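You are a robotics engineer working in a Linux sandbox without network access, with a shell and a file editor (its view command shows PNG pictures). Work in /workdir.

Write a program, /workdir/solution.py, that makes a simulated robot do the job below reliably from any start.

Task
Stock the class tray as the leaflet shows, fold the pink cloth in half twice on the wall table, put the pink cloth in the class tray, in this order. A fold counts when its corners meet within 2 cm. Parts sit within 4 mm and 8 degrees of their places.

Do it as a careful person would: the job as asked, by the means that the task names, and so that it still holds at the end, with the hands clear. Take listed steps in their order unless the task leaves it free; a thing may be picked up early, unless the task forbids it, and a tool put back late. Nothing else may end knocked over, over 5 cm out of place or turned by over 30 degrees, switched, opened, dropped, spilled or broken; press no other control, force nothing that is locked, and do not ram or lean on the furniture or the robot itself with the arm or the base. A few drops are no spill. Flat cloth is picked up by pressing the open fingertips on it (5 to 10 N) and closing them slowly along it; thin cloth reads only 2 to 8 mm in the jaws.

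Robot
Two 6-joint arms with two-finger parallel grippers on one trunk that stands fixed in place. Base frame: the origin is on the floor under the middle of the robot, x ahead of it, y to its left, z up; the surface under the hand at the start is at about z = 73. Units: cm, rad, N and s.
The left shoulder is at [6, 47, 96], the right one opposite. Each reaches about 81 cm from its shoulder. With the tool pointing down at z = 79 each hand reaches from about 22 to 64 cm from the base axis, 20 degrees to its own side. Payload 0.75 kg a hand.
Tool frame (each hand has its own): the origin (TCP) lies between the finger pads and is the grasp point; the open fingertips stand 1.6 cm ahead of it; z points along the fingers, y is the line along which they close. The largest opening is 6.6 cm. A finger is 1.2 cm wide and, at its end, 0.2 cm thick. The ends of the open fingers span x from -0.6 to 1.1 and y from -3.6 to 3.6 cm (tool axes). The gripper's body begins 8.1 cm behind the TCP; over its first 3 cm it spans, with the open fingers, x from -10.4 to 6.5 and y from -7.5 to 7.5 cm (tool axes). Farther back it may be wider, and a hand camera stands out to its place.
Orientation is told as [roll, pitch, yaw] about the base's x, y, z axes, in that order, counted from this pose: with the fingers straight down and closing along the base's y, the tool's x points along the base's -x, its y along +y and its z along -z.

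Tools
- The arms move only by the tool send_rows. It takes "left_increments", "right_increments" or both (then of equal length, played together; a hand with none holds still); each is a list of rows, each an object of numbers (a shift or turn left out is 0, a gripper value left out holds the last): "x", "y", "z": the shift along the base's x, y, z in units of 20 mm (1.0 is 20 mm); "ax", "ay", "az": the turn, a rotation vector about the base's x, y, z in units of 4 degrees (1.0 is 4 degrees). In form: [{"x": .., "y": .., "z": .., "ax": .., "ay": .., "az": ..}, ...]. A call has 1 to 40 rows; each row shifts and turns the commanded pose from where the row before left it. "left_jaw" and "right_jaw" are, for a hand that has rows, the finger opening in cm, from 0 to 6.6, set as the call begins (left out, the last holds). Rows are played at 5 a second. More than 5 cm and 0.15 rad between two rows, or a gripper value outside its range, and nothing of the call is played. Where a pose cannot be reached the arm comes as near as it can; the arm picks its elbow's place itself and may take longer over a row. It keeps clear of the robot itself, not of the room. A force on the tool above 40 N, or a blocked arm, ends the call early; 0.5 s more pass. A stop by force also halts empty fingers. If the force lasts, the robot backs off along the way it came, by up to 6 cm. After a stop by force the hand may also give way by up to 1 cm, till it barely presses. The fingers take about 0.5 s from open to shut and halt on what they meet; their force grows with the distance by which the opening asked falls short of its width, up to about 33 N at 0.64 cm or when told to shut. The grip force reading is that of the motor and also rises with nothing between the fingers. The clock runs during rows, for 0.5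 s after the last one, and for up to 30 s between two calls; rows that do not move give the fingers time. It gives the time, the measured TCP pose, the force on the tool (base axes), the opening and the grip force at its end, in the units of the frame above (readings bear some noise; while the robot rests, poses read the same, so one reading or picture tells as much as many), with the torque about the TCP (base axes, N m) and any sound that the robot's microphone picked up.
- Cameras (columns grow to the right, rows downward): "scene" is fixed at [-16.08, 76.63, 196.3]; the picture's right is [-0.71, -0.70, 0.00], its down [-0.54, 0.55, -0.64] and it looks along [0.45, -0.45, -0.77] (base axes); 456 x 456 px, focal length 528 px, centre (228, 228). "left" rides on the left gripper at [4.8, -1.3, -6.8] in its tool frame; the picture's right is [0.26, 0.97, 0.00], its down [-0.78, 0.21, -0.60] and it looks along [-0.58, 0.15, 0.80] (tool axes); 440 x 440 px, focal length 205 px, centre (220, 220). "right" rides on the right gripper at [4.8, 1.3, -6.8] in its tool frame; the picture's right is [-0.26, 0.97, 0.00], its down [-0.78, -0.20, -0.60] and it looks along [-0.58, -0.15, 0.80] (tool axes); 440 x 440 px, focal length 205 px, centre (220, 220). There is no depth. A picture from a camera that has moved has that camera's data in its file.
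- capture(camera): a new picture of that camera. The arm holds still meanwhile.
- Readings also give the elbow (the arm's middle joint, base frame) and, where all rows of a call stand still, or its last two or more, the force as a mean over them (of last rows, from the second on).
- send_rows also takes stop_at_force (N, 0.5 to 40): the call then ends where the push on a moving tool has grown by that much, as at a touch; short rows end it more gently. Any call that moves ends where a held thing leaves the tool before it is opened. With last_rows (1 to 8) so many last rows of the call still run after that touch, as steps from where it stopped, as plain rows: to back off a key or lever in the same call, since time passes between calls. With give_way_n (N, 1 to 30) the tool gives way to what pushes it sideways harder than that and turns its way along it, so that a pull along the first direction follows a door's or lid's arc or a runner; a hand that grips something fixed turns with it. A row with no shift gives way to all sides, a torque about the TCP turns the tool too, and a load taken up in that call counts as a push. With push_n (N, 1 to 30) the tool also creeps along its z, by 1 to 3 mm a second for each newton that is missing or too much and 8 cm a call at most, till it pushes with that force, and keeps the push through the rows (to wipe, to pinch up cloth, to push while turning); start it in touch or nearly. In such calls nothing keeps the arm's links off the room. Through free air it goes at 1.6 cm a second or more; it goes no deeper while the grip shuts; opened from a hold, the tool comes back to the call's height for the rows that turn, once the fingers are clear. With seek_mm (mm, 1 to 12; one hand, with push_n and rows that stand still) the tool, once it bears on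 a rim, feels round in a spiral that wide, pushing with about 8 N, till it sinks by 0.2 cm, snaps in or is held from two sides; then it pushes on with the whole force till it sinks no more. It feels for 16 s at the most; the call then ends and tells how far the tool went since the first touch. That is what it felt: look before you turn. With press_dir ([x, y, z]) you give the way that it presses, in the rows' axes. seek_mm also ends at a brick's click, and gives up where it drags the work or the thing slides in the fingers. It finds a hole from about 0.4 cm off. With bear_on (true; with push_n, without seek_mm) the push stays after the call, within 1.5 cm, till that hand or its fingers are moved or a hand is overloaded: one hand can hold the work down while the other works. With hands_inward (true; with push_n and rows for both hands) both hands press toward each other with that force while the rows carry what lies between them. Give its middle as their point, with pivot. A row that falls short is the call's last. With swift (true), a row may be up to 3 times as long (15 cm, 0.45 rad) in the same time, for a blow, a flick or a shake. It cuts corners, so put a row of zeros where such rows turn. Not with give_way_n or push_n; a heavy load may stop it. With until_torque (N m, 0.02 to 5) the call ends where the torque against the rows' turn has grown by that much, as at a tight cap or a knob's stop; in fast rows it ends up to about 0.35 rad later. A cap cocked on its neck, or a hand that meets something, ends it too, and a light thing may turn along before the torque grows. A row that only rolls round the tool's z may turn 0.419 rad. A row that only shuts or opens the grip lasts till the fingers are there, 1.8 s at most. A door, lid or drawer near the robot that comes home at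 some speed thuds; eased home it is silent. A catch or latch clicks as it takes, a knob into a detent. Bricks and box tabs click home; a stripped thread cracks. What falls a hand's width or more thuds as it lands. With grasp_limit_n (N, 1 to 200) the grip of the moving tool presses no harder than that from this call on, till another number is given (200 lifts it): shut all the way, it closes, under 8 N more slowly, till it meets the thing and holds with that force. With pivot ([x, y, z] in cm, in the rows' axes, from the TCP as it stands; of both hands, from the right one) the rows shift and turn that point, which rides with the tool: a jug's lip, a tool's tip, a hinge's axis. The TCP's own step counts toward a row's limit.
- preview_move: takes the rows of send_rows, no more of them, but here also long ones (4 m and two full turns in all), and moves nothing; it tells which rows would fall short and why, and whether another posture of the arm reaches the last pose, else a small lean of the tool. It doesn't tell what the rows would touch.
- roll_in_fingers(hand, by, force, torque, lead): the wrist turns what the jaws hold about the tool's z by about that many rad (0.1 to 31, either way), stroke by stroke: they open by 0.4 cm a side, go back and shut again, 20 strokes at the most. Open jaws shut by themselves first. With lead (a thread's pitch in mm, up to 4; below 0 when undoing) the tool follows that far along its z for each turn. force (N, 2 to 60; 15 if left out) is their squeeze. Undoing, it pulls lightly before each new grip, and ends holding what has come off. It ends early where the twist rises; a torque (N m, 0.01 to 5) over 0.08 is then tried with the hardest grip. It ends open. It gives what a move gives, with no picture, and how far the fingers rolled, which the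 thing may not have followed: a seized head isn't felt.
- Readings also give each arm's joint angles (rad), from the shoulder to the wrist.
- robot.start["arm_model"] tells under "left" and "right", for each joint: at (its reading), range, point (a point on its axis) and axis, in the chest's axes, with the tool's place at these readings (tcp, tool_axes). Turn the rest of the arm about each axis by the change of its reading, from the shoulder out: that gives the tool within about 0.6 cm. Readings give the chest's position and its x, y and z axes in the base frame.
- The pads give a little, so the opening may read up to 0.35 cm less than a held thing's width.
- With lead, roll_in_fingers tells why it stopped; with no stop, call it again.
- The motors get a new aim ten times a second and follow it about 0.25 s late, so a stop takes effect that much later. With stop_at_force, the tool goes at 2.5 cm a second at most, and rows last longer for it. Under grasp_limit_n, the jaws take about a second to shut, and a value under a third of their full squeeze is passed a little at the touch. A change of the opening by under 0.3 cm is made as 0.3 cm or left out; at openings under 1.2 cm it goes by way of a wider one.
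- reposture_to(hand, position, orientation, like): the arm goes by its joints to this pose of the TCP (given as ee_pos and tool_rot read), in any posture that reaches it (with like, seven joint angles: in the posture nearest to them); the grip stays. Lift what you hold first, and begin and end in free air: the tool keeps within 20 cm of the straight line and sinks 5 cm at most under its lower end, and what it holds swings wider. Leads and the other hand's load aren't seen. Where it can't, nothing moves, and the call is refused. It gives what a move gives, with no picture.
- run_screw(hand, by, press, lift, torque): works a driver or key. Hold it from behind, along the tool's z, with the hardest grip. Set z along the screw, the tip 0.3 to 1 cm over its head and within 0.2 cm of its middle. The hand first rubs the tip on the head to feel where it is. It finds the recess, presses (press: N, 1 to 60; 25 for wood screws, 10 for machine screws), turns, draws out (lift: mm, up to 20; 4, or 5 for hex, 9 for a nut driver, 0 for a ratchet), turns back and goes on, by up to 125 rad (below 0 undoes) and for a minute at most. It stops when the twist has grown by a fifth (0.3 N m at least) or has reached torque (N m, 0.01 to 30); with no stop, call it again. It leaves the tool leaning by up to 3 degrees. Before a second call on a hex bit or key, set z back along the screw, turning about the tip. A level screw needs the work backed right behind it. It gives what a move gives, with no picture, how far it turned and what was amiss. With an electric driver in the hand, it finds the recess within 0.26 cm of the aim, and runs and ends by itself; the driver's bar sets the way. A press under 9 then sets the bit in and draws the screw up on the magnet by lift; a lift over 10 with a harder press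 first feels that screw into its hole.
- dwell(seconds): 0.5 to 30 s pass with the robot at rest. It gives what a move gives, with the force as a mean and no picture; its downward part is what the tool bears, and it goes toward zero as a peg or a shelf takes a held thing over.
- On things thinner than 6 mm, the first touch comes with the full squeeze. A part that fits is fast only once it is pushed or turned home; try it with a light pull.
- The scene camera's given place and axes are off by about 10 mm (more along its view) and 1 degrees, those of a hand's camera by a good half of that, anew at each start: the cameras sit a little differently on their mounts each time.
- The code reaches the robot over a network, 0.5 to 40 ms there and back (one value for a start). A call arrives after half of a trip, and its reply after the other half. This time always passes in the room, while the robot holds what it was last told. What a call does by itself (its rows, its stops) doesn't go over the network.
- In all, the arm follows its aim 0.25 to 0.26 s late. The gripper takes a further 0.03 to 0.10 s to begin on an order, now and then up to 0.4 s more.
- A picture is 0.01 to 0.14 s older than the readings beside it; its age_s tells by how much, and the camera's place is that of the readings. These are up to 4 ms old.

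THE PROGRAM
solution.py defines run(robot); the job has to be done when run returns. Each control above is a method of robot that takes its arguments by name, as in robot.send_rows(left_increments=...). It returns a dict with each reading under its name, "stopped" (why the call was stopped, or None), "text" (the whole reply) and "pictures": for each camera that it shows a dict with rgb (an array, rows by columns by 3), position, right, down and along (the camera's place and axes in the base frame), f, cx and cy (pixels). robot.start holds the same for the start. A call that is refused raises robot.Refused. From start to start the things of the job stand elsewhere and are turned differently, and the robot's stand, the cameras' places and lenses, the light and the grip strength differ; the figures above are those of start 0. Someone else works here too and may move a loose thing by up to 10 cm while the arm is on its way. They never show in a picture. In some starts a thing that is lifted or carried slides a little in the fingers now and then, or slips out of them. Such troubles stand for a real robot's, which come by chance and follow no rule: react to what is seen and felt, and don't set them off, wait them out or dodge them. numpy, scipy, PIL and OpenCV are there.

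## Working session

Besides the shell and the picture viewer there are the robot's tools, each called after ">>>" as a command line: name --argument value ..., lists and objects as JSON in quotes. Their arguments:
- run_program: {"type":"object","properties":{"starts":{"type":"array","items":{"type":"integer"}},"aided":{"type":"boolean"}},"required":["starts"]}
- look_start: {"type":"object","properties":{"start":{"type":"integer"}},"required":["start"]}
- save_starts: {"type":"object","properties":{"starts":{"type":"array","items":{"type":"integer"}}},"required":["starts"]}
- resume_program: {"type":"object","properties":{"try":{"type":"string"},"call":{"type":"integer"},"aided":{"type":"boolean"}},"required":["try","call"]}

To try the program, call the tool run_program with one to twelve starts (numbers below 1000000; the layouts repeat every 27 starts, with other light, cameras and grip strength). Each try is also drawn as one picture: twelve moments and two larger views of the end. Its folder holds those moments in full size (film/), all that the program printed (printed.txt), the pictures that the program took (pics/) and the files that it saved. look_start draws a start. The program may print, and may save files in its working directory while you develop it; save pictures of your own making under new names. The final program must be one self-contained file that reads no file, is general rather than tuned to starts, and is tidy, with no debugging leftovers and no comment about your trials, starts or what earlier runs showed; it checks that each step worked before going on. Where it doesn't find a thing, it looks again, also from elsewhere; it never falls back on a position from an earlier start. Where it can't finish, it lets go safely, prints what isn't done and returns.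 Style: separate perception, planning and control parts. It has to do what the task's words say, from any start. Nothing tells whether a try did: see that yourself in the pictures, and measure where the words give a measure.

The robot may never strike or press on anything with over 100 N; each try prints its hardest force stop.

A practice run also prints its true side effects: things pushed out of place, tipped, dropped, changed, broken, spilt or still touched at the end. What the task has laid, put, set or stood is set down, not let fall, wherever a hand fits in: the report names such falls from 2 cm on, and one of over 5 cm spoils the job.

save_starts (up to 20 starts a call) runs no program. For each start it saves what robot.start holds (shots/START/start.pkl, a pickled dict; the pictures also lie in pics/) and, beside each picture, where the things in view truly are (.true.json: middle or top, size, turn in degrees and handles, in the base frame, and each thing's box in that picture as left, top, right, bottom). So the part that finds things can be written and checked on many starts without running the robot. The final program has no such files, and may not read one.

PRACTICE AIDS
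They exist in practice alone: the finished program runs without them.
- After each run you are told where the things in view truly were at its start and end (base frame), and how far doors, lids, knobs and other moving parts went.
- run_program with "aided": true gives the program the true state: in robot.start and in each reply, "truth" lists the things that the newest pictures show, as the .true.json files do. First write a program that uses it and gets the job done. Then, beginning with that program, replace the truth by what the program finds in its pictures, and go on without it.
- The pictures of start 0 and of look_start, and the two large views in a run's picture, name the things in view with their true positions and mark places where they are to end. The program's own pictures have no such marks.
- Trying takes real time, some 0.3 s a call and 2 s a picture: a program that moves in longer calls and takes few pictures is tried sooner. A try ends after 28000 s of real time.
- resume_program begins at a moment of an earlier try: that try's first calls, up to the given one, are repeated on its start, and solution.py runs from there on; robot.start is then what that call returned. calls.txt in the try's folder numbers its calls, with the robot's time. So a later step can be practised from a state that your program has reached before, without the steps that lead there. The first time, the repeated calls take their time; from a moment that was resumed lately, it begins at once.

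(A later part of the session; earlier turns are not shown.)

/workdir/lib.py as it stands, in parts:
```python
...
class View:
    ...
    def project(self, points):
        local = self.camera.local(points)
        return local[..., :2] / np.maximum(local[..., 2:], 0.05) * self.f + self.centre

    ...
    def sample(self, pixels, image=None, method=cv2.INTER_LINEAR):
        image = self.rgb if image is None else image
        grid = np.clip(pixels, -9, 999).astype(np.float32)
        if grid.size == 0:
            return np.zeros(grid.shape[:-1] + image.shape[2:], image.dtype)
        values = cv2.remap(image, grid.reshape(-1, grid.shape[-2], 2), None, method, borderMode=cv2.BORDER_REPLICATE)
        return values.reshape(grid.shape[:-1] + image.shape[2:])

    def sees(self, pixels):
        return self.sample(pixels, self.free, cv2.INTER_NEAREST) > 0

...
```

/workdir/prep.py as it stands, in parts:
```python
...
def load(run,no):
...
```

>>> run_program --starts '[12,13,14,15,16,17,18,19,20,21,22,23]' --aided true

```text
start 12: the program ran to its end; ended at 35 s after 38 calls; force stops 0; side effects: none; picture: runs/046_start12/film.png
truly, at the start (base frame, cm): class tray middle [48.2, -35.5, 76.4], turned -86.0 degrees; ribbon spool middle [29.8, 34.9, 74.2], turned -11.0 degrees; ribbon spool middle [48.6, 43.4, 74.5], turned -15.0 degrees; ribbon spool middle [38.6, 43.8, 74.5], turned 76.0 degrees; ribbon spool middle [47.7, 31.3, 74.5], turned 166.0 degrees; ribbon spool middle [31.6, 21.9, 73.9], turned 3.0 degrees; stamen tube middle [41.2, 49.6, 76.4], turned -75.0 degrees; stamen tube middle [55.3, 27.0, 77.0], turned -83.0 degrees; stamen tube middle [59.6, 34.5, 77.0], turned -83.0 degrees; stamen tube middle [62.9, 47.8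, 76.4], turned 81.0 degrees; tint pot middle [66.5, 26.0, 75.1], turned 36.0 degrees; tint pot middle [37.4, 34.1, 75.7], turned 118.0 degrees; pink cloth middle [43.4, -0.2, 73.1], its own corners [[29.8, 16.6, 73.1], [29.2, -16.6, 73.1], [56.8, -16.5, 73.1], [57.6, 15.6, 73.1]], 99% lying open; wall table top [51.0, 0.0, 73.0], turned -90.0 degrees; class tray top [42.4, -36.0, 73.5], turned -86.0 degrees; parts board middle [47.2, 34.5, 74.1], turned -90.0 degrees
truly, at the end (base frame, cm): class tray middle [48.2, -35.5, 76.4], turned -86.0 degrees; ribbon spool middle [29.8, 34.9, 74.2], turned -11.0 degrees; ribbon spool middle [48.6, 43.4, 74.5], turned -15.0 degrees; ribbon spool middle [38.6, 43.8, 74.5], turned 76.0 degrees; ribbon spool middle [47.7, 31.3, 74.5], turned 166.0 degrees; ribbon spool middle [31.6, 21.9, 73.9], turned 3.0 degrees; stamen tube middle [41.2, 49.6, 76.4], turned -75.0 degrees; stamen tube middle [55.3, 27.0, 77.0], turned -83.0 degrees; stamen tube middle [59.6, 34.5, 77.0], turned -83.0 degrees; stamen tube middle [62.9, 47.8, 76.4], turned 81.0 degrees; tint pot middle [66.5, 26.0, 75.1], turned 36.0 degrees; tint pot middle [37.4, 34.1, 75.7], turned 118.0 degrees; pink cloth middle [43.4, -0.2, 73.1], its own corners [[29.8, 16.6, 73.1], [29.2, -16.6, 73.1], [56.8, -16.5, 73.1], [57.6, 15.6, 73.1]], 99% lying open; class tray top [42.4, -36.0, 73.5], turned -86.0 degrees; parts board middle [47.2, 34.5, 74.1], turned -90.0 degrees; leaflet middle [67.9, 0.0, 87.7], turned -88.0 degrees

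start 13: the program ran to its end; ended at 36 s after 38 calls; force stops 0; side effects: none; picture: runs/046_start13/film.png
truly, at the start (base frame, cm): class tray middle [49.8, -35.0, 76.4], turned -93.0 degrees; ribbon spool middle [53.2, 26.9, 74.5], turned -4.0 degrees; ribbon spool middle [38.9, 22.3, 73.9], turned 3.0 degrees; ribbon spool middle [31.1, 46.6, 73.9], turned 155.0 degrees; ribbon spool middle [31.3, 27.0, 74.4], turned 111.0 degrees; ribbon spool middle [33.9, 35.4, 74.5], turned -179.0 degrees; stamen tube middle [39.1, 35.0, 77.0], turned 158.0 degrees; stamen tube middle [41.8, 42.7, 77.0], turned -175.0 degrees; stamen tube middle [48.2, 41.3, 77.0], turned -66.0 degrees; stamen tube middle [67.5, 32.1, 76.4], turned -87.0 degrees; tint pot middle [69.3, 43.5, 75.1], turned -131.0 degrees; tint pot middle [65.2, 28.9, 74.3], turned 94.0 degrees; pink cloth middle [42.9, -2.8, 73.1], its own corners [[29.1, 13.8, 73.1], [28.8, -19.4, 73.1], [56.5, -19.0, 73.1], [56.9, 13.1, 73.1]], 100% lying open; wall table top [51.0, 0.0, 73.0], turned -90.0 degrees; class tray top [44.1, -34.7, 73.5], turned -93.0 degrees; parts board middle [47.2, 34.5, 74.1], turned -90.0 degrees
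truly, at the end (base frame, cm): class tray middle [49.8, -35.0, 76.4], turned -93.0 degrees; ribbon spool middle [53.2, 26.9, 74.5], turned -4.0 degrees; ribbon spool middle [38.9, 22.3, 73.9], turned 3.0 degrees; ribbon spool middle [31.1, 46.6, 73.9], turned 155.0 degrees; ribbon spool middle [31.3, 27.0, 74.4], turned 111.0 degrees; ribbon spool middle [33.9, 35.4, 74.5], turned -179.0 degrees; stamen tube middle [39.1, 35.0, 77.0], turned 158.0 degrees; stamen tube middle [41.8, 42.7, 77.0], turned -175.0 degrees; stamen tube middle [48.2, 41.3, 77.0], turned -66.0 degrees; stamen tube middle [67.5, 32.1, 76.4], turned -87.0 degrees; tint pot middle [69.3, 43.5, 75.1], turned -131.0 degrees; tint pot middle [65.2, 28.9, 74.3], turned 94.0 degrees; pink cloth middle [42.9, -2.8, 73.1], its own corners [[29.1, 13.8, 73.1], [28.8, -19.4, 73.1], [56.5, -19.0, 73.1], [56.9, 13.1, 73.1]], 100% lying open; wall table top [51.0, 0.0, 73.0], turned -90.0 degrees; class tray top [44.1, -34.7, 73.5], turned -93.0 degrees; parts board middle [47.2, 34.5, 74.1], turned -90.0 degrees

start 14: the program ran to its end; ended at 36 s after 38 calls; force stops 0; side effects: none; picture: runs/046_start14/film.png
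truly, at the start (base frame, cm): class tray middle [54.0, -28.9, 76.4], turned -90.0 degrees; ribbon spool middle [35.9, 45.1, 74.3], turned -87.0 degrees; ribbon spool middle [52.0, 33.0, 74.5], turned -70.0 degrees; ribbon spool middle [48.1, 41.6, 74.5], turned 56.0 degrees; ribbon spool middle [64.8, 53.0, 73.9], turned -139.0 degrees; ribbon spool middle [57.6, 25.7, 73.9], turned -173.0 degrees; stamen tube middle [54.3, 50.9, 76.4], turned -145.0 degrees; stamen tube middle [47.6, 48.1, 77.0], turned -146.0 degrees; stamen tube middle [40.2, 50.9, 76.4], turned 142.0 degrees; stamen tube middle [50.9, 26.3, 76.4], turned 107.0 degrees; tint pot middle [70.8, 43.0, 75.1], turned 132.0 degrees; tint pot middle [71.0, 30.9, 74.3], turned 90.0 degrees; pink cloth middle [50.7, 6.5, 73.1], its own corners [[36.8, 23.1, 73.1], [36.7, -10.2, 73.1], [64.4, -9.6, 73.1], [64.6, 22.5, 73.1]], 98% lying open; wall table top [56.0, 5.0, 73.0], turned -90.0 degrees; class tray top [48.2, -29.0, 73.5], turned -90.0 degrees; parts board middle [52.2, 39.5, 74.1], turned -90.0 degrees
truly, at the end (base frame, cm): class tray middle [54.0, -28.9, 76.4], turned -90.0 degrees; ribbon spool middle [35.9, 45.1, 74.3], turned -87.0 degrees; ribbon spool middle [48.1, 41.6, 74.5], turned 56.0 degrees; ribbon spool middle [64.8, 53.0, 73.9], turned -139.0 degrees; stamen tube middle [54.3, 50.9, 76.4], turned -145.0 degrees; stamen tube middle [47.6, 48.1, 77.0], turned -146.0 degrees; stamen tube middle [40.2, 50.9, 76.4], turned 142.0 degrees; tint pot middle [70.8, 43.0, 75.1], turned 132.0 degrees; tint pot middle [71.0, 30.9, 74.3], turned 90.0 degrees; pink cloth middle [50.7, 6.5, 73.1], its own corners [[36.8, 23.1, 73.1], [36.7, -10.2, 73.1], [64.4, -9.6, 73.1], [64.6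, 22.5, 73.1]], 98% lying open; wall table top [56.0, 5.0, 73.0], turned -90.0 degrees; class tray top [48.2, -29.0, 73.5], turned -90.0 degrees; parts board middle [52.2, 39.5, 74.1], turned -90.0 degrees

start 15: the program ran to its end; ended at 36 s after 38 calls; force stops 0; side effects: none; picture: runs/046_start15/film.png
truly, at the start (base frame, cm): class tray middle [54.5, -29.3, 76.4], turned -89.0 degrees; ribbon spool middle [40.2, 35.0, 74.5], turned 180.0 degrees; ribbon spool middle [72.1, 37.9, 73.9], turned 179.0 degrees; ribbon spool middle [44.6, 28.0, 74.2], turned 131.0 degrees; ribbon spool middle [53.1, 41.0, 74.5], turned -16.0 degrees; ribbon spool middle [35.1, 48.9, 74.2], turned -14.0 degrees; stamen tube middle [46.1, 54.1, 76.4], turned 178.0 degrees; stamen tube middle [71.8, 44.7, 76.4], turned -43.0 degrees; stamen tube middle [41.1, 53.5, 76.4], turned -53.0 degrees; stamen tube middle [35.9, 27.3, 76.4], turned -127.0 degrees; tint pot middle [59.9, 41.2, 75.7], turned -55.0 degrees; tint pot middle [44.7, 43.5, 75.7], turned 117.0 degrees; pink cloth middle [49.7, 2.7, 73.1], its own corners [[34.2, 17.8, 73.1], [37.4, -15.2, 73.1], [64.9, -12.0, 73.1], [62.0, 20.0, 73.1]], 99% lying open; class tray top [48.8, -29.4, 73.5], turned -89.0 degrees; parts board middle [52.2, 39.5, 74.1], turned -90.0 degrees; leaflet middle [72.4, 5.5, 87.7], turned -92.0 degrees
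truly, at the end (base frame, cm): class tray middle [54.5, -29.3, 76.4], turned -89.0 degrees; ribbon spool middle [72.1, 37.9, 73.9], turned 179.0 degrees; ribbon spool middle [44.6, 28.0, 74.2], turned 131.0 degrees; ribbon spool middle [35.1, 48.9, 74.2], turned -14.0 degrees; stamen tube middle [46.1, 54.1, 76.4], turned 178.0 degrees; stamen tube middle [71.8, 44.7, 76.4], turned -43.0 degrees; stamen tube middle [41.1, 53.5, 76.4], turned -53.0 degrees; stamen tube middle [35.9, 27.3, 76.4], turned -127.0 degrees; tint pot middle [59.9, 41.2, 75.7], turned -55.0 degrees; pink cloth middle [49.7, 2.7, 73.1], its own corners [[34.2, 17.8, 73.1], [37.4, -15.2, 73.1], [64.9, -12.0, 73.1], [62.0, 20.0, 73.1]], 99% lying open; wall table top [56.0, 5.0, 73.0], turned -90.0 degrees; class tray top [48.8, -29.4, 73.5], turned -89.0 degrees; parts board middle [52.2, 39.5, 74.1], turned -90.0 degrees

start 16: the program ran to its end; ended at 36 s after 38 calls; force stops 0; side effects: none; picture: runs/046_start16/film.png
truly, at the start (base frame, cm): class tray middle [54.7, -30.2, 76.4], turned -84.0 degrees; ribbon spool middle [47.4, 28.6, 74.3], turned 96.0 degrees; ribbon spool middle [46.2, 50.7, 74.2], turned 176.0 degrees; ribbon spool middle [49.9, 43.1, 74.5], turned -139.0 degrees; ribbon spool middle [72.7, 38.7, 73.9], turned 131.0 degrees; ribbon spool middle [39.8, 32.8, 74.5], turned 40.0 degrees; stamen tube middle [54.1, 26.9, 76.4], turned 55.0 degrees; stamen tube middle [71.2, 45.3, 73.8], turned 74.0 degrees; stamen tube middle [39.3, 26.8, 76.4], turned 87.0 degrees; stamen tube middle [38.4, 52.4, 76.4], turned -7.0 degrees; tint pot middle [52.9, 54.2, 75.1], turned 42.0 degrees; tint pot middle [39.6, 43.6, 75.7], turned 103.0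 degrees; pink cloth middle [50.7, 6.5, 73.1], its own corners [[36.8, 23.1, 73.1], [36.7, -10.2, 73.1], [64.4, -9.6, 73.1], [64.6, 22.5, 73.1]], 98% lying open; parts board middle [52.2, 39.5, 74.1], turned -90.0 degrees; leaflet middle [72.3, 6.5, 87.7], turned -90.0 degrees
truly, at the end (base frame, cm): class tray middle [54.7, -30.2, 76.4], turned -84.0 degrees; ribbon spool middle [47.4, 28.6, 74.3], turned 96.0 degrees; ribbon spool middle [49.9, 43.1, 74.5], turned -139.0 degrees; ribbon spool middle [72.7, 38.7, 73.9], turned 131.0 degrees; ribbon spool middle [39.8, 32.8, 74.5], turned 40.0 degrees; stamen tube middle [54.1, 26.9, 76.4], turned 55.0 degrees; stamen tube middle [71.2, 45.3, 73.8], turned 74.0 degrees; stamen tube middle [39.3, 26.8, 76.4], turned 87.0 degrees; pink cloth middle [50.7, 6.5, 73.1], its own corners [[36.8, 23.1, 73.1], [36.7, -10.2, 73.1], [64.4, -9.6, 73.1], [64.6, 22.5, 73.1]], 98% lying open; wall table top [56.0, 5.0, 73.0], turned -90.0 degrees; class tray top [49.0, -30.7, 73.5], turned -84.0 degrees; parts board middle [52.2, 39.5, 74.1], turned -90.0 degrees

start 17: the program ran to its end; ended at 34 s after 38 calls; force stops 0; side effects: none; picture: runs/046_start17/film.png
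truly, at the start (base frame, cm): class tray middle [54.4, -28.9, 76.4], turned -87.0 degrees; ribbon spool middle [38.1, 26.9, 73.9], turned -33.0 degrees; ribbon spool middle [45.0, 52.2, 73.9], turned -76.0 degrees; ribbon spool middle [37.5, 47.1, 74.5], turned -119.0 degrees; ribbon spool middle [58.3, 36.8, 74.5], turned -138.0 degrees; ribbon spool middle [52.7, 45.2, 74.5], turned -51.0 degrees; stamen tube middle [48.0, 26.5, 76.4], turned -135.0 degrees; stamen tube middle [37.7, 38.8, 77.0], turned -91.0 degrees; stamen tube middle [36.5, 52.8, 76.4], turned 97.0 degrees; stamen tube middle [44.1, 46.6, 77.0], turned -110.0 degrees; tint pot middle [74.5, 36.0, 75.1], turned -106.0 degrees; tint pot middle [71.1, 48.5, 75.1], turned -62.0 degrees; pink cloth middle [49.0, 1.8, 73.1], its own corners [[33.8, 17.1, 73.1], [36.5, -16.0, 73.1], [64.0, -13.1, 73.1], [61.5, 18.9, 73.1]], 99% lying open; wall table top [56.1, 5.0, 73.0], turned -90.0 degrees; class tray top [48.6, -29.2, 73.5], turned -87.0 degrees; parts board middle [52.2, 39.5, 74.1], turned -90.0 degrees
truly, at the end (base frame, cm): class tray middle [54.4, -28.9, 76.4], turned -87.0 degrees; ribbon spool middle [45.0, 52.2, 73.9], turned -76.0 degrees; ribbon spool middle [37.5, 47.1, 74.5], turned -119.0 degrees; ribbon spool middle [58.3, 36.8, 74.5], turned -138.0 degrees; ribbon spool middle [52.7, 45.2, 74.5], turned -51.0 degrees; stamen tube middle [48.0, 26.5, 76.4], turned -135.0 degrees; stamen tube middle [37.7, 38.8, 77.0], turned -91.0 degrees; stamen tube middle [36.5, 52.8, 76.4], turned 97.0 degrees; stamen tube middle [44.1, 46.6, 77.0], turned -110.0 degrees; tint pot middle [74.5, 36.0, 75.1], turned -106.0 degrees; tint pot middle [71.1, 48.5, 75.1], turned -62.0 degrees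; pink cloth middle [49.0, 1.8, 73.1], its own corners [[33.8, 17.1, 73.1], [36.5, -16.0, 73.1], [64.0, -13.1, 73.1], [61.5, 18.9, 73.1]], 99% lying open; wall table top [56.1, 5.0, 73.0], turned -90.0 degrees; class tray top [48.6, -29.2, 73.5], turned -87.0 degrees; parts board middle [52.2, 39.5, 74.1], turned -90.0 degrees

start 18: the program ran to its end; ended at 37 s after 38 calls; force stops 0; side effects: none; picture: runs/046_start18/film.png
truly, at the start (base frame, cm): class tray middle [52.3, -29.8, 76.4], turned -91.0 degrees; ribbon spool middle [38.0, 36.5, 74.5], turned 149.0 degrees; ribbon spool middle [74.6, 44.7, 73.9], turned -104.0 degrees; ribbon spool middle [49.1, 38.6, 74.5], turned 146.0 degrees; ribbon spool middle [59.4, 51.8, 73.9], turned 61.0 degrees; ribbon spool middle [51.6, 50.2, 74.3], turned 81.0 degrees; stamen tube middle [43.4, 47.1, 77.0], turned -29.0 degrees; stamen tube middle [39.9, 48.8, 77.0], turned -74.0 degrees; stamen tube middle [62.0, 25.5, 76.4], turned -161.0 degrees; stamen tube middle [58.9, 45.7, 77.0], turned -159.0 degrees; tint pot middle [54.3, 26.8, 75.1], turned 7.0 degrees; tint pot middle [45.7, 31.2, 75.7], turned 82.0 degrees; pink cloth middle [48.2, 2.9, 73.1], its own corners [[35.2, 20.2, 73.1], [33.4, -13.0, 73.1], [61.0, -13.9, 73.1], [63.0, 18.1, 73.1]], 99% lying open; wall table top [56.1, 5.0, 73.0], turned -90.0 degrees; class tray top [46.6, -29.8, 73.5], turned -91.0 degrees; parts board middle [52.2, 39.5, 74.1], turned -90.0 degrees
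truly, at the end (base frame, cm): class tray middle [52.3, -29.8, 76.4], turned -91.0 degrees; ribbon spool middle [38.0, 36.5, 74.5], turned 149.0 degrees; ribbon spool middle [74.6, 44.7, 73.9], turned -104.0 degrees; ribbon spool middle [49.1, 38.6, 74.5], turned 146.0 degrees; ribbon spool middle [59.4, 51.8, 73.9], turned 61.0 degrees; ribbon spool middle [51.6, 50.2, 74.3], turned 81.0 degrees; stamen tube middle [43.4, 47.1, 77.0], turned -29.0 degrees; stamen tube middle [39.9, 48.8, 77.0], turned -74.0 degrees; stamen tube middle [62.0, 25.5, 76.4], turned -161.0 degrees; stamen tube middle [58.9, 45.7, 77.0], turned -159.0 degrees; tint pot middle [54.3, 26.8, 75.1], turned 7.0 degrees; tint pot middle [45.7, 31.2, 75.7], turned 82.0 degrees; pink cloth middle [48.2, 2.9, 73.1], its own corners [[35.2, 20.2, 73.1], [33.4, -13.0, 73.1], [61.0, -13.9, 73.1], [63.0, 18.1, 73.1]], 99% lying open; wall table top [56.1, 5.0, 73.0], turned -90.0 degrees; class tray top [46.6, -29.8, 73.5], turned -91.0 degrees; parts board middle [52.2, 39.5, 74.1], turned -90.0 degrees

start 19: the program ran to its end; ended at 36 s after 38 calls; force stops 0; side effects: none; picture: runs/046_start19/film.png
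truly, at the start (base frame, cm): class tray middle [53.6, -26.7, 76.4], turned -89.0 degrees; ribbon spool middle [43.3, 56.9, 73.9], turned -143.0 degrees; ribbon spool middle [39.1, 48.6, 74.5], turned 5.0 degrees; ribbon spool middle [36.9, 35.7, 74.5], turned -62.0 degrees; ribbon spool middle [62.5, 54.7, 74.4], turned -120.0 degrees; ribbon spool middle [54.5, 44.5, 74.5], turned 94.0 degrees; stamen tube middle [71.1, 38.6, 76.4], turned -110.0 degrees; stamen tube middle [71.6, 34.7, 76.4], turned -82.0 degrees; stamen tube middle [30.2, 48.2, 76.4], turned -140.0 degrees; stamen tube middle [47.4, 29.4, 76.4], turned 180.0 degrees; tint pot middle [54.3, 38.4, 75.7], turned 18.0 degrees; tint pot middle [71.4, 45.1, 75.1], turned 107.0 degrees; pink cloth middle [42.0, 11.3, 73.1], its own corners [[28.6, 28.3, 73.1], [27.5, -4.9, 73.1], [55.2, -5.2, 73.1], [56.4, 26.9, 73.1]], 99% lying open; wall table top [51.0, 10.0, 73.0], turned -90.0 degrees; class tray top [47.8, -26.8, 73.5], turned -89.0 degrees; parts board middle [47.2, 44.5, 74.1], turned -90.0 degrees
truly, at the end (base frame, cm): class tray middle [53.6, -26.7, 76.4], turned -89.0 degrees; ribbon spool middle [43.3, 56.9, 73.9], turned -143.0 degrees; ribbon spool middle [39.1, 48.6, 74.5], turned 5.0 degrees; ribbon spool middle [36.9, 35.7, 74.5], turned -62.0 degrees; ribbon spool middle [62.5, 54.7, 74.4], turned -120.0 degrees; ribbon spool middle [54.5, 44.5, 74.5], turned 94.0 degrees; stamen tube middle [71.1, 38.6, 76.4], turned -110.0 degrees; stamen tube middle [71.6, 34.7, 76.4], turned -82.0 degrees; stamen tube middle [30.2, 48.2, 76.4], turned -140.0 degrees; stamen tube middle [47.4, 29.4, 76.4], turned 180.0 degrees; tint pot middle [54.3, 38.4, 75.7], turned 18.0 degrees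; tint pot middle [71.4, 45.1, 75.1], turned 107.0 degrees; pink cloth middle [42.0, 11.3, 73.1], its own corners [[28.6, 28.3, 73.1], [27.5, -4.9, 73.1], [55.2, -5.2, 73.1], [56.4, 26.9, 73.1]], 99% lying open; wall table top [51.0, 10.0, 73.0], turned -90.0 degrees; class tray top [47.8, -26.8, 73.5], turned -89.0 degrees; parts board middle [47.2, 44.5, 74.1], turned -90.0 degrees

start 20: the program ran to its end; ended at 35 s after 38 calls; force stops 0; side effects: none; picture: runs/046_start20/film.png
truly, at the start (base frame, cm): class tray middle [53.2, -34.8, 76.4], turned -93.0 degrees; ribbon spool middle [34.8, 26.1, 74.2], turned 153.0 degrees; ribbon spool middle [48.9, 35.2, 74.5], turned 79.0 degrees; ribbon spool middle [39.2, 42.6, 74.5], turned 102.0 degrees; ribbon spool middle [73.6, 44.1, 73.9], turned 168.0 degrees; ribbon spool middle [47.8, 23.9, 74.3], turned -23.0 degrees; stamen tube middle [72.7, 36.9, 76.4], turned -61.0 degrees; stamen tube middle [71.1, 33.3, 73.8], turned -91.0 degrees; stamen tube middle [55.3, 46.6, 76.4], turned 119.0 degrees; tint pot middle [47.0, 47.8, 75.1], turned -88.0 degrees; tint pot middle [62.1, 46.7, 74.3], turned -178.0 degrees; pink cloth middle [48.7, -1.6, 73.1], its own corners [[37.5, 16.9, 73.1], [32.3, -15.9, 73.1], [59.7, -19.7, 73.1], [64.9, 12.0, 73.1]], 99% lying open; class tray top [47.5, -34.5, 73.5], turned -93.0 degrees; leaflet middle [72.3, 1.6, 87.7], turned -89.0 degrees
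truly, at the end (base frame, cm): class tray middle [53.2, -34.8, 76.4], turned -93.0 degrees; ribbon spool middle [34.8, 26.1, 74.2], turned 153.0 degrees; ribbon spool middle [48.9, 35.2, 74.5], turned 79.0 degrees; ribbon spool middle [39.2, 42.6, 74.5], turned 102.0 degrees; ribbon spool middle [73.6, 44.1, 73.9], turned 168.0 degrees; ribbon spool middle [47.8, 23.9, 74.3], turned -23.0 degrees; stamen tube middle [72.7, 36.9, 76.4], turned -61.0 degrees; stamen tube middle [71.1, 33.3, 73.8], turned -91.0 degrees; stamen tube middle [55.3, 46.6, 76.4], turned 119.0 degrees; tint pot middle [47.0, 47.8, 75.1], turned -88.0 degrees; tint pot middle [62.1, 46.7, 74.3], turned -178.0 degrees; pink cloth middle [48.7, -1.6, 73.1], its own corners [[37.5, 16.9, 73.1], [32.3, -15.9, 73.1], [59.7, -19.7, 73.1], [64.9, 12.0, 73.1]], 99% lying open; wall table top [56.0, 0.0, 73.0], turned -90.0 degrees; class tray top [47.5, -34.5, 73.5], turned -93.0 degrees; parts board middle [52.2, 34.5, 74.1], turned -90.0 degrees; leaflet middle [72.3, 1.6, 87.7], turned -89.0 degrees

start 21: the program ran to its end; ended at 35 s after 38 calls; force stops 0; side effects: none; picture: runs/046_start21/film.png
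truly, at the start (base frame, cm): class tray middle [46.9, -35.1, 76.4], turned -93.0 degrees; ribbon spool middle [43.5, 44.2, 74.5], turned -116.0 degrees; ribbon spool middle [33.1, 39.2, 74.5], turned -145.0 degrees; ribbon spool middle [42.4, 27.8, 74.5], turned 129.0 degrees; ribbon spool middle [30.4, 47.1, 73.9], turned 1.0 degrees; ribbon spool middle [52.9, 35.0, 74.5], turned 77.0 degrees; stamen tube middle [32.2, 28.6, 77.0], turned 81.0 degrees; stamen tube middle [70.7, 38.6, 76.4], turned -105.0 degrees; stamen tube middle [67.0, 29.3, 76.4], turned 47.0 degrees; stamen tube middle [53.0, 40.2, 77.0], turned 66.0 degrees; tint pot middle [68.0, 34.2, 75.1], turned 178.0 degrees; tint pot middle [53.1, 46.5, 75.1], turned 90.0 degrees; pink cloth middle [44.2, 4.1, 73.1], its own corners [[28.7, 19.2, 73.1], [32.0, -13.9, 73.1], [59.5, -10.6, 73.1], [56.4, 21.4, 73.1]], 99% lying open; wall table top [51.0, 0.0, 73.0], turned -90.0 degrees; class tray top [41.1, -34.8, 73.5], turned -93.0 degrees; leaflet middle [68.6, 0.8, 87.7], turned -91.0 degrees
truly, at the end (base frame, cm): class tray middle [46.9, -35.1, 76.4], turned -93.0 degrees; ribbon spool middle [43.5, 44.2, 74.5], turned -116.0 degrees; ribbon spool middle [33.1, 39.2, 74.5], turned -145.0 degrees; ribbon spool middle [42.4, 27.8, 74.5], turned 129.0 degrees; ribbon spool middle [30.4, 47.1, 73.9], turned 1.0 degrees; ribbon spool middle [52.9, 35.0, 74.5], turned 77.0 degrees; stamen tube middle [32.2, 28.6, 77.0], turned 81.0 degrees; stamen tube middle [70.7, 38.6, 76.4], turned -105.0 degrees; stamen tube middle [67.0, 29.3, 76.4], turned 47.0 degrees; stamen tube middle [53.0, 40.2, 77.0], turned 66.0 degrees; tint pot middle [68.0, 34.2, 75.1], turned 178.0 degrees; tint pot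 middle [53.1, 46.5, 75.1], turned 90.0 degrees; pink cloth middle [44.2, 4.1, 73.1], its own corners [[28.7, 19.2, 73.1], [32.0, -13.9, 73.1], [59.5, -10.6, 73.1], [56.4, 21.4, 73.1]], 99% lying open; wall table top [51.0, 0.0, 73.0], turned -90.0 degrees; class tray top [41.1, -34.8, 73.5], turned -93.0 degrees; parts board middle [47.2, 34.5, 74.1], turned -90.0 degrees

start 22: the program ran to its end; ended at 35 s after 38 calls; force stops 0; side effects: none; picture: runs/046_start22/film.png
truly, at the start (base frame, cm): class tray middle [54.3, -24.3, 76.4], turned -95.0 degrees; ribbon spool middle [35.4, 58.7, 73.9], turned -33.0 degrees; ribbon spool middle [53.8, 50.0, 74.5], turned 6.0 degrees; ribbon spool middle [53.1, 34.0, 74.3], turned 131.0 degrees; ribbon spool middle [56.6, 57.0, 73.9], turned -15.0 degrees; ribbon spool middle [70.0, 44.6, 73.9], turned 56.0 degrees; stamen tube middle [42.6, 41.8, 77.0], turned -9.0 degrees; stamen tube middle [40.9, 37.4, 77.0], turned -140.0 degrees; stamen tube middle [44.9, 57.4, 73.8], turned 178.0 degrees; stamen tube middle [28.8, 45.8, 76.4], turned 126.0 degrees; tint pot middle [70.8, 54.0, 75.1], turned -32.0 degrees; tint pot middle [43.4, 31.2, 75.1], turned -124.0 degrees; pink cloth middle [45.2, 8.9, 73.1], its own corners [[31.4, 25.5, 73.1], [31.2, -7.7, 73.1], [58.9, -7.3, 73.1], [59.2, 24.8, 73.1]], 100% lying open; wall table top [51.1, 10.0, 73.0], turned -90.0 degrees; class tray top [48.5, -23.8, 73.5], turned -95.0 degrees; leaflet middle [68.5, 11.5, 87.7], turned -90.0 degrees
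truly, at the end (base frame, cm): class tray middle [54.3, -24.3, 76.4], turned -95.0 degrees; ribbon spool middle [35.4, 58.7, 73.9], turned -33.0 degrees; ribbon spool middle [53.8, 50.0, 74.5], turned 6.0 degrees; ribbon spool middle [53.1, 34.0, 74.3], turned 131.0 degrees; ribbon spool middle [56.6, 57.0, 73.9], turned -15.0 degrees; ribbon spool middle [70.0, 44.6, 73.9], turned 56.0 degrees; stamen tube middle [44.9, 57.4, 73.8], turned 178.0 degrees; stamen tube middle [28.8, 45.8, 76.4], turned 126.0 degrees; tint pot middle [70.8, 54.0, 75.1], turned -32.0 degrees; tint pot middle [43.4, 31.2, 75.1], turned -124.0 degrees; pink cloth middle [45.2, 8.9, 73.1], its own corners [[31.4, 25.5, 73.1], [31.2, -7.7, 73.1], [58.9, -7.3, 73.1], [59.2, 24.8, 73.1]], 100% lying open; wall table top [51.1, 10.0, 73.0], turned -90.0 degrees; class tray top [48.5, -23.8, 73.5], turned -95.0 degrees; parts board middle [47.2, 44.5, 74.1], turned -90.0 degrees; leaflet middle [68.5, 11.5, 87.7], turned -90.0 degrees

start 23: the program ran to its end; ended at 34 s after 38 calls; force stops 0; side effects: none; picture: runs/046_start23/film.png
truly, at the start (base frame, cm): class tray middle [55.7, -20.7, 76.4], turned -91.0 degrees; ribbon spool middle [69.5, 57.5, 74.3], turned 158.0 degrees; ribbon spool middle [49.0, 54.2, 74.5], turned 179.0 degrees; ribbon spool middle [42.8, 47.9, 74.5], turned 98.0 degrees; ribbon spool middle [74.3, 46.3, 73.9], turned -63.0 degrees; ribbon spool middle [35.3, 39.9, 74.2], turned -149.0 degrees; stamen tube middle [62.2, 34.5, 76.4], turned 38.0 degrees; stamen tube middle [55.9, 35.6, 76.4], turned -157.0 degrees; stamen tube middle [50.5, 36.3, 76.4], turned -178.0 degrees; stamen tube middle [57.7, 48.9, 77.0], turned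 56.0 degrees; tint pot middle [38.9, 63.0, 75.1], turned -73.0 degrees; tint pot middle [43.8, 35.3, 75.1], turned -28.0 degrees; pink cloth middle [51.1, 11.5, 73.1], its own corners [[37.4, 28.2, 73.1], [36.9, -5.0, 73.1], [64.6, -4.8, 73.1], [65.2, 27.3, 73.1]], 100% lying open; wall table top [56.1, 15.0, 73.0], turned -90.0 degrees; class tray top [49.9, -20.6, 73.5], turned -91.0 degrees; parts board middle [52.9, 49.6, 74.1], turned -91.0 degrees
truly, at the end (base frame, cm): class tray middle [55.7, -20.7, 76.4], turned -91.0 degrees; ribbon spool middle [69.5, 57.5, 74.3], turned 158.0 degrees; ribbon spool middle [49.0, 54.2, 74.5], turned 179.0 degrees; ribbon spool middle [42.8, 47.9, 74.5], turned 98.0 degrees; ribbon spool middle [74.3, 46.3, 73.9], turned -63.0 degrees; ribbon spool middle [35.3, 39.9, 74.2], turned -149.0 degrees; stamen tube middle [62.2, 34.5, 76.4], turned 38.0 degrees; stamen tube middle [55.9, 35.6, 76.4], turned -157.0 degrees; stamen tube middle [50.5, 36.3, 76.4], turned -178.0 degrees; stamen tube middle [57.7, 48.9, 77.0], turned 56.0 degrees; tint pot middle [38.9, 63.0, 75.1], turned -73.0 degrees; tint pot middle [43.8, 35.3, 75.1], turned -28.0 degrees; pink cloth middle [51.1, 11.5, 73.1], its own corners [[37.4, 28.2, 73.1], [36.9, -5.0, 73.1], [64.6, -4.8, 73.1], [65.2, 27.3, 73.1]], 100% lying open; wall table top [56.1, 15.0, 73.0], turned -90.0 degrees; class tray top [49.9, -20.6, 73.5], turned -91.0 degrees; parts board middle [52.9, 49.6, 74.1], turned -91.0 degrees
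```

```bash
cd /workdir && cat > ds.py <<'E'
from prep import *
NAMES='green white red yellow grey black orange cream pink purple brown'.split()
def data(no):
    cam,off,V,T,D=load('045' if no<12 else '046',no)
    P=[t for t in T if t['name'] in('ribbon spool','stamen tube','tint pot')]
    return cam,off,V,T,D,P
if __name__=='__main__':
    rows=[]
    for no in range(0,24,2):
        cam,off,V,T,D,P=data(no);row=[]
        if len(P)!=11: print(no,len(P));continue
        for t in P:
            c=np.array(t['centre']);pts=c+np.array([[x,y,z] for x in(-2,2) for y in(-2,2) for z in(-1,3)])
            ok=[v for v in V['parts'] if v.sees(v.project(pts)).all()] or V['parts']
            v=min(ok,key=lambda v:norm(v.camera.p-c));u=v.project(c[None])[0];s=205*4.2/norm(v.camera.p-c)
            g=np.stack(np.meshgrid(np.linspace(s,-s,116),np.linspace(s,-s,116)),-1)+u
            row.append(np.clip(v.sample(g,method=cv2.INTER_CUBIC),0,255)[...,::-1].astype(np.uint8))
        rows.append(np.hstack(row))
    cv2.imwrite('v/m.png',np.vstack(rows))
E
OMP_NUM_THREADS=1 python ds.py
```

```text
(no output)
```

View /workdir/v/m.png

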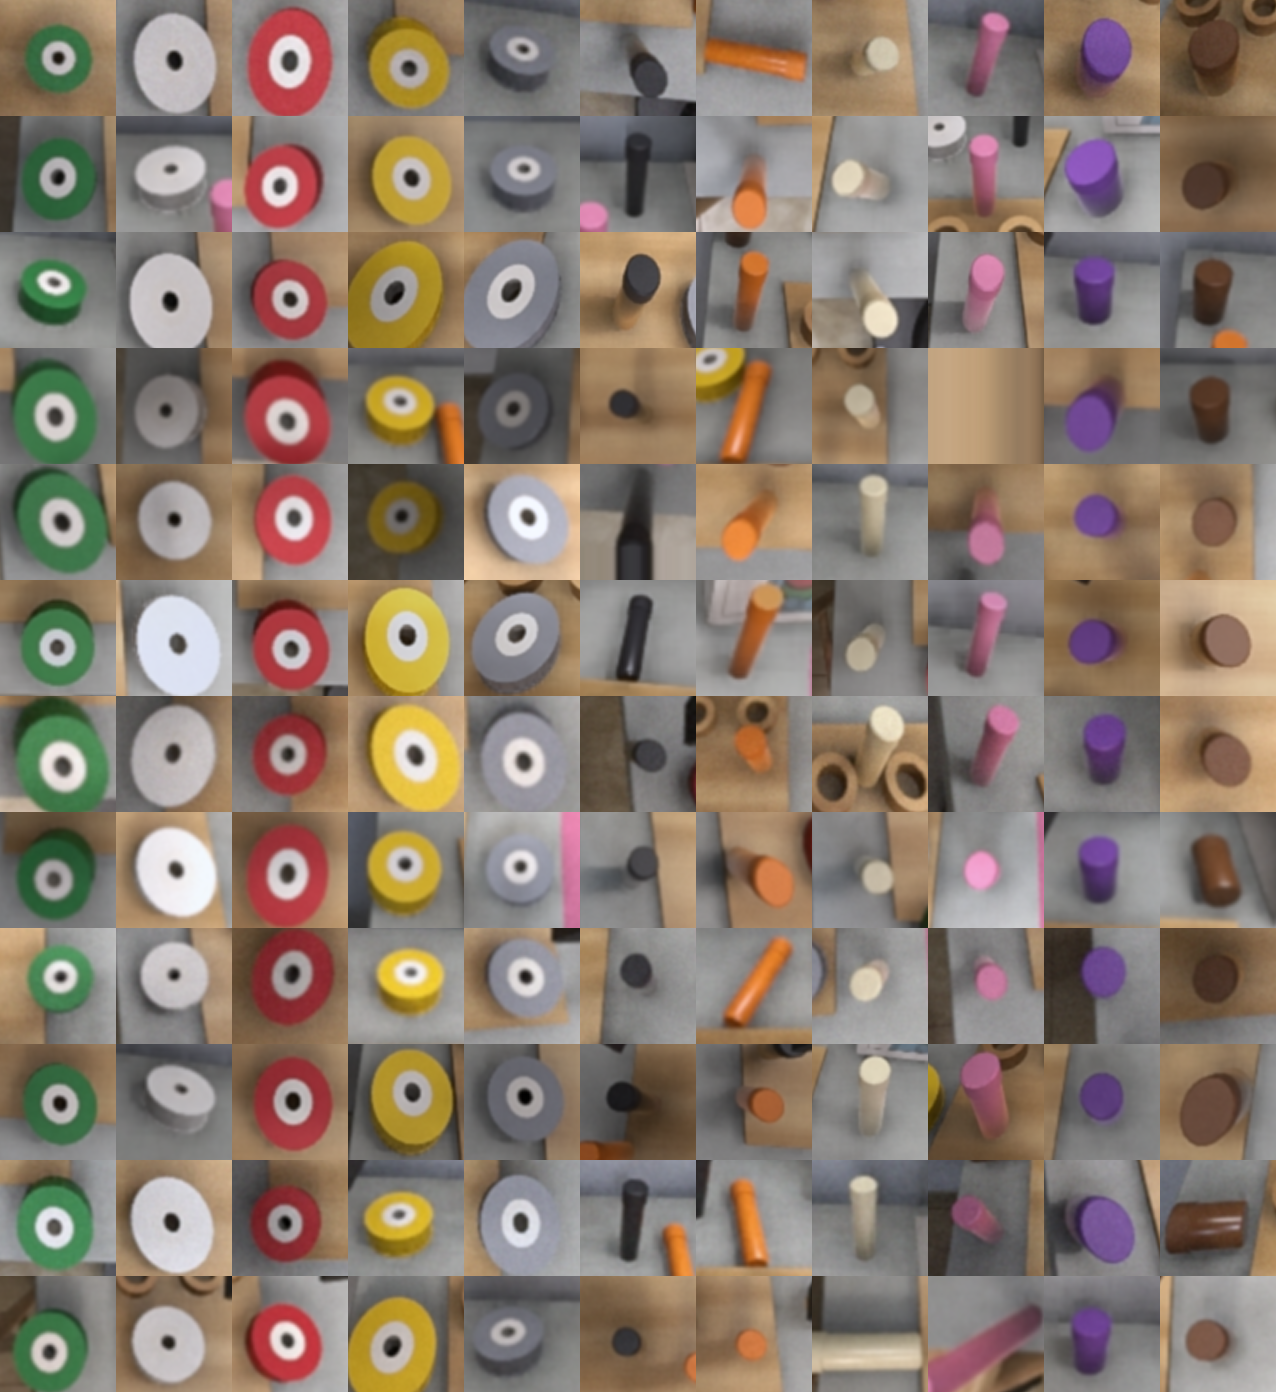

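```bash
cd /workdir && cat > t4.py <<'E'
from ds import *
def top_view(views,low,high,z,cell=.2):
    xs,ys=(np.arange(a,b,cell,dtype=np.float32) for a,b in zip(low,high))
    grid=np.stack([*np.meshgrid(xs,ys,indexing='ij'),np.full((len(xs),len(ys)),z,np.float32)],-1)
    layers=[]
    for v in views:
        px=v.project(grid);d=norm(grid-v.camera.p,axis=2)
        ok=v.sees(px)&(d<55)&(v.camera.p[2]-z>.38*d)
        layers.append(np.where(ok[...,None],np.log(v.sample(px)+8),np.inf))
    L=np.array(layers,np.float32)
    def med(L):
        n=np.isfinite(L[...,:1]).sum(0);S=np.sort(L,0)
        return (np.take_along_axis(S,((n-1)//2)[None].clip(0),0)[0]+np.take_along_axis(S,(n//2)[None].clip(0,len(L)-1),0)[0])/2,n[...,0]
    m,n=med(L)
    for l in L:
        ok=np.isfinite(l[...,1])
        if ok.sum()>100: l-=np.median(l[ok,1]-m[ok,1])
    return med(L)
rows=[]
for no in map(int,sys.argv[1:]):
    cam,off,V,T,D,P=data(no);row=[]
    for z in(73,75.1,77.5,80.1):
        m,n=top_view(V['parts']+V['cloth'],(25,5),(82,70),z)
        row.append(np.clip(np.exp(np.minimum(m,6))-8,0,255).astype(np.uint8)[::-1,::-1,::-1])
    rows.append(np.hstack(row))
cv2.imwrite('v/m.png',np.vstack(rows))
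E
time OMP_NUM_THREADS=1 python t4.py 0 6 20 22
```

```text
real	0m2.792s
user	0m2.610s
sys	0m0.132s
```

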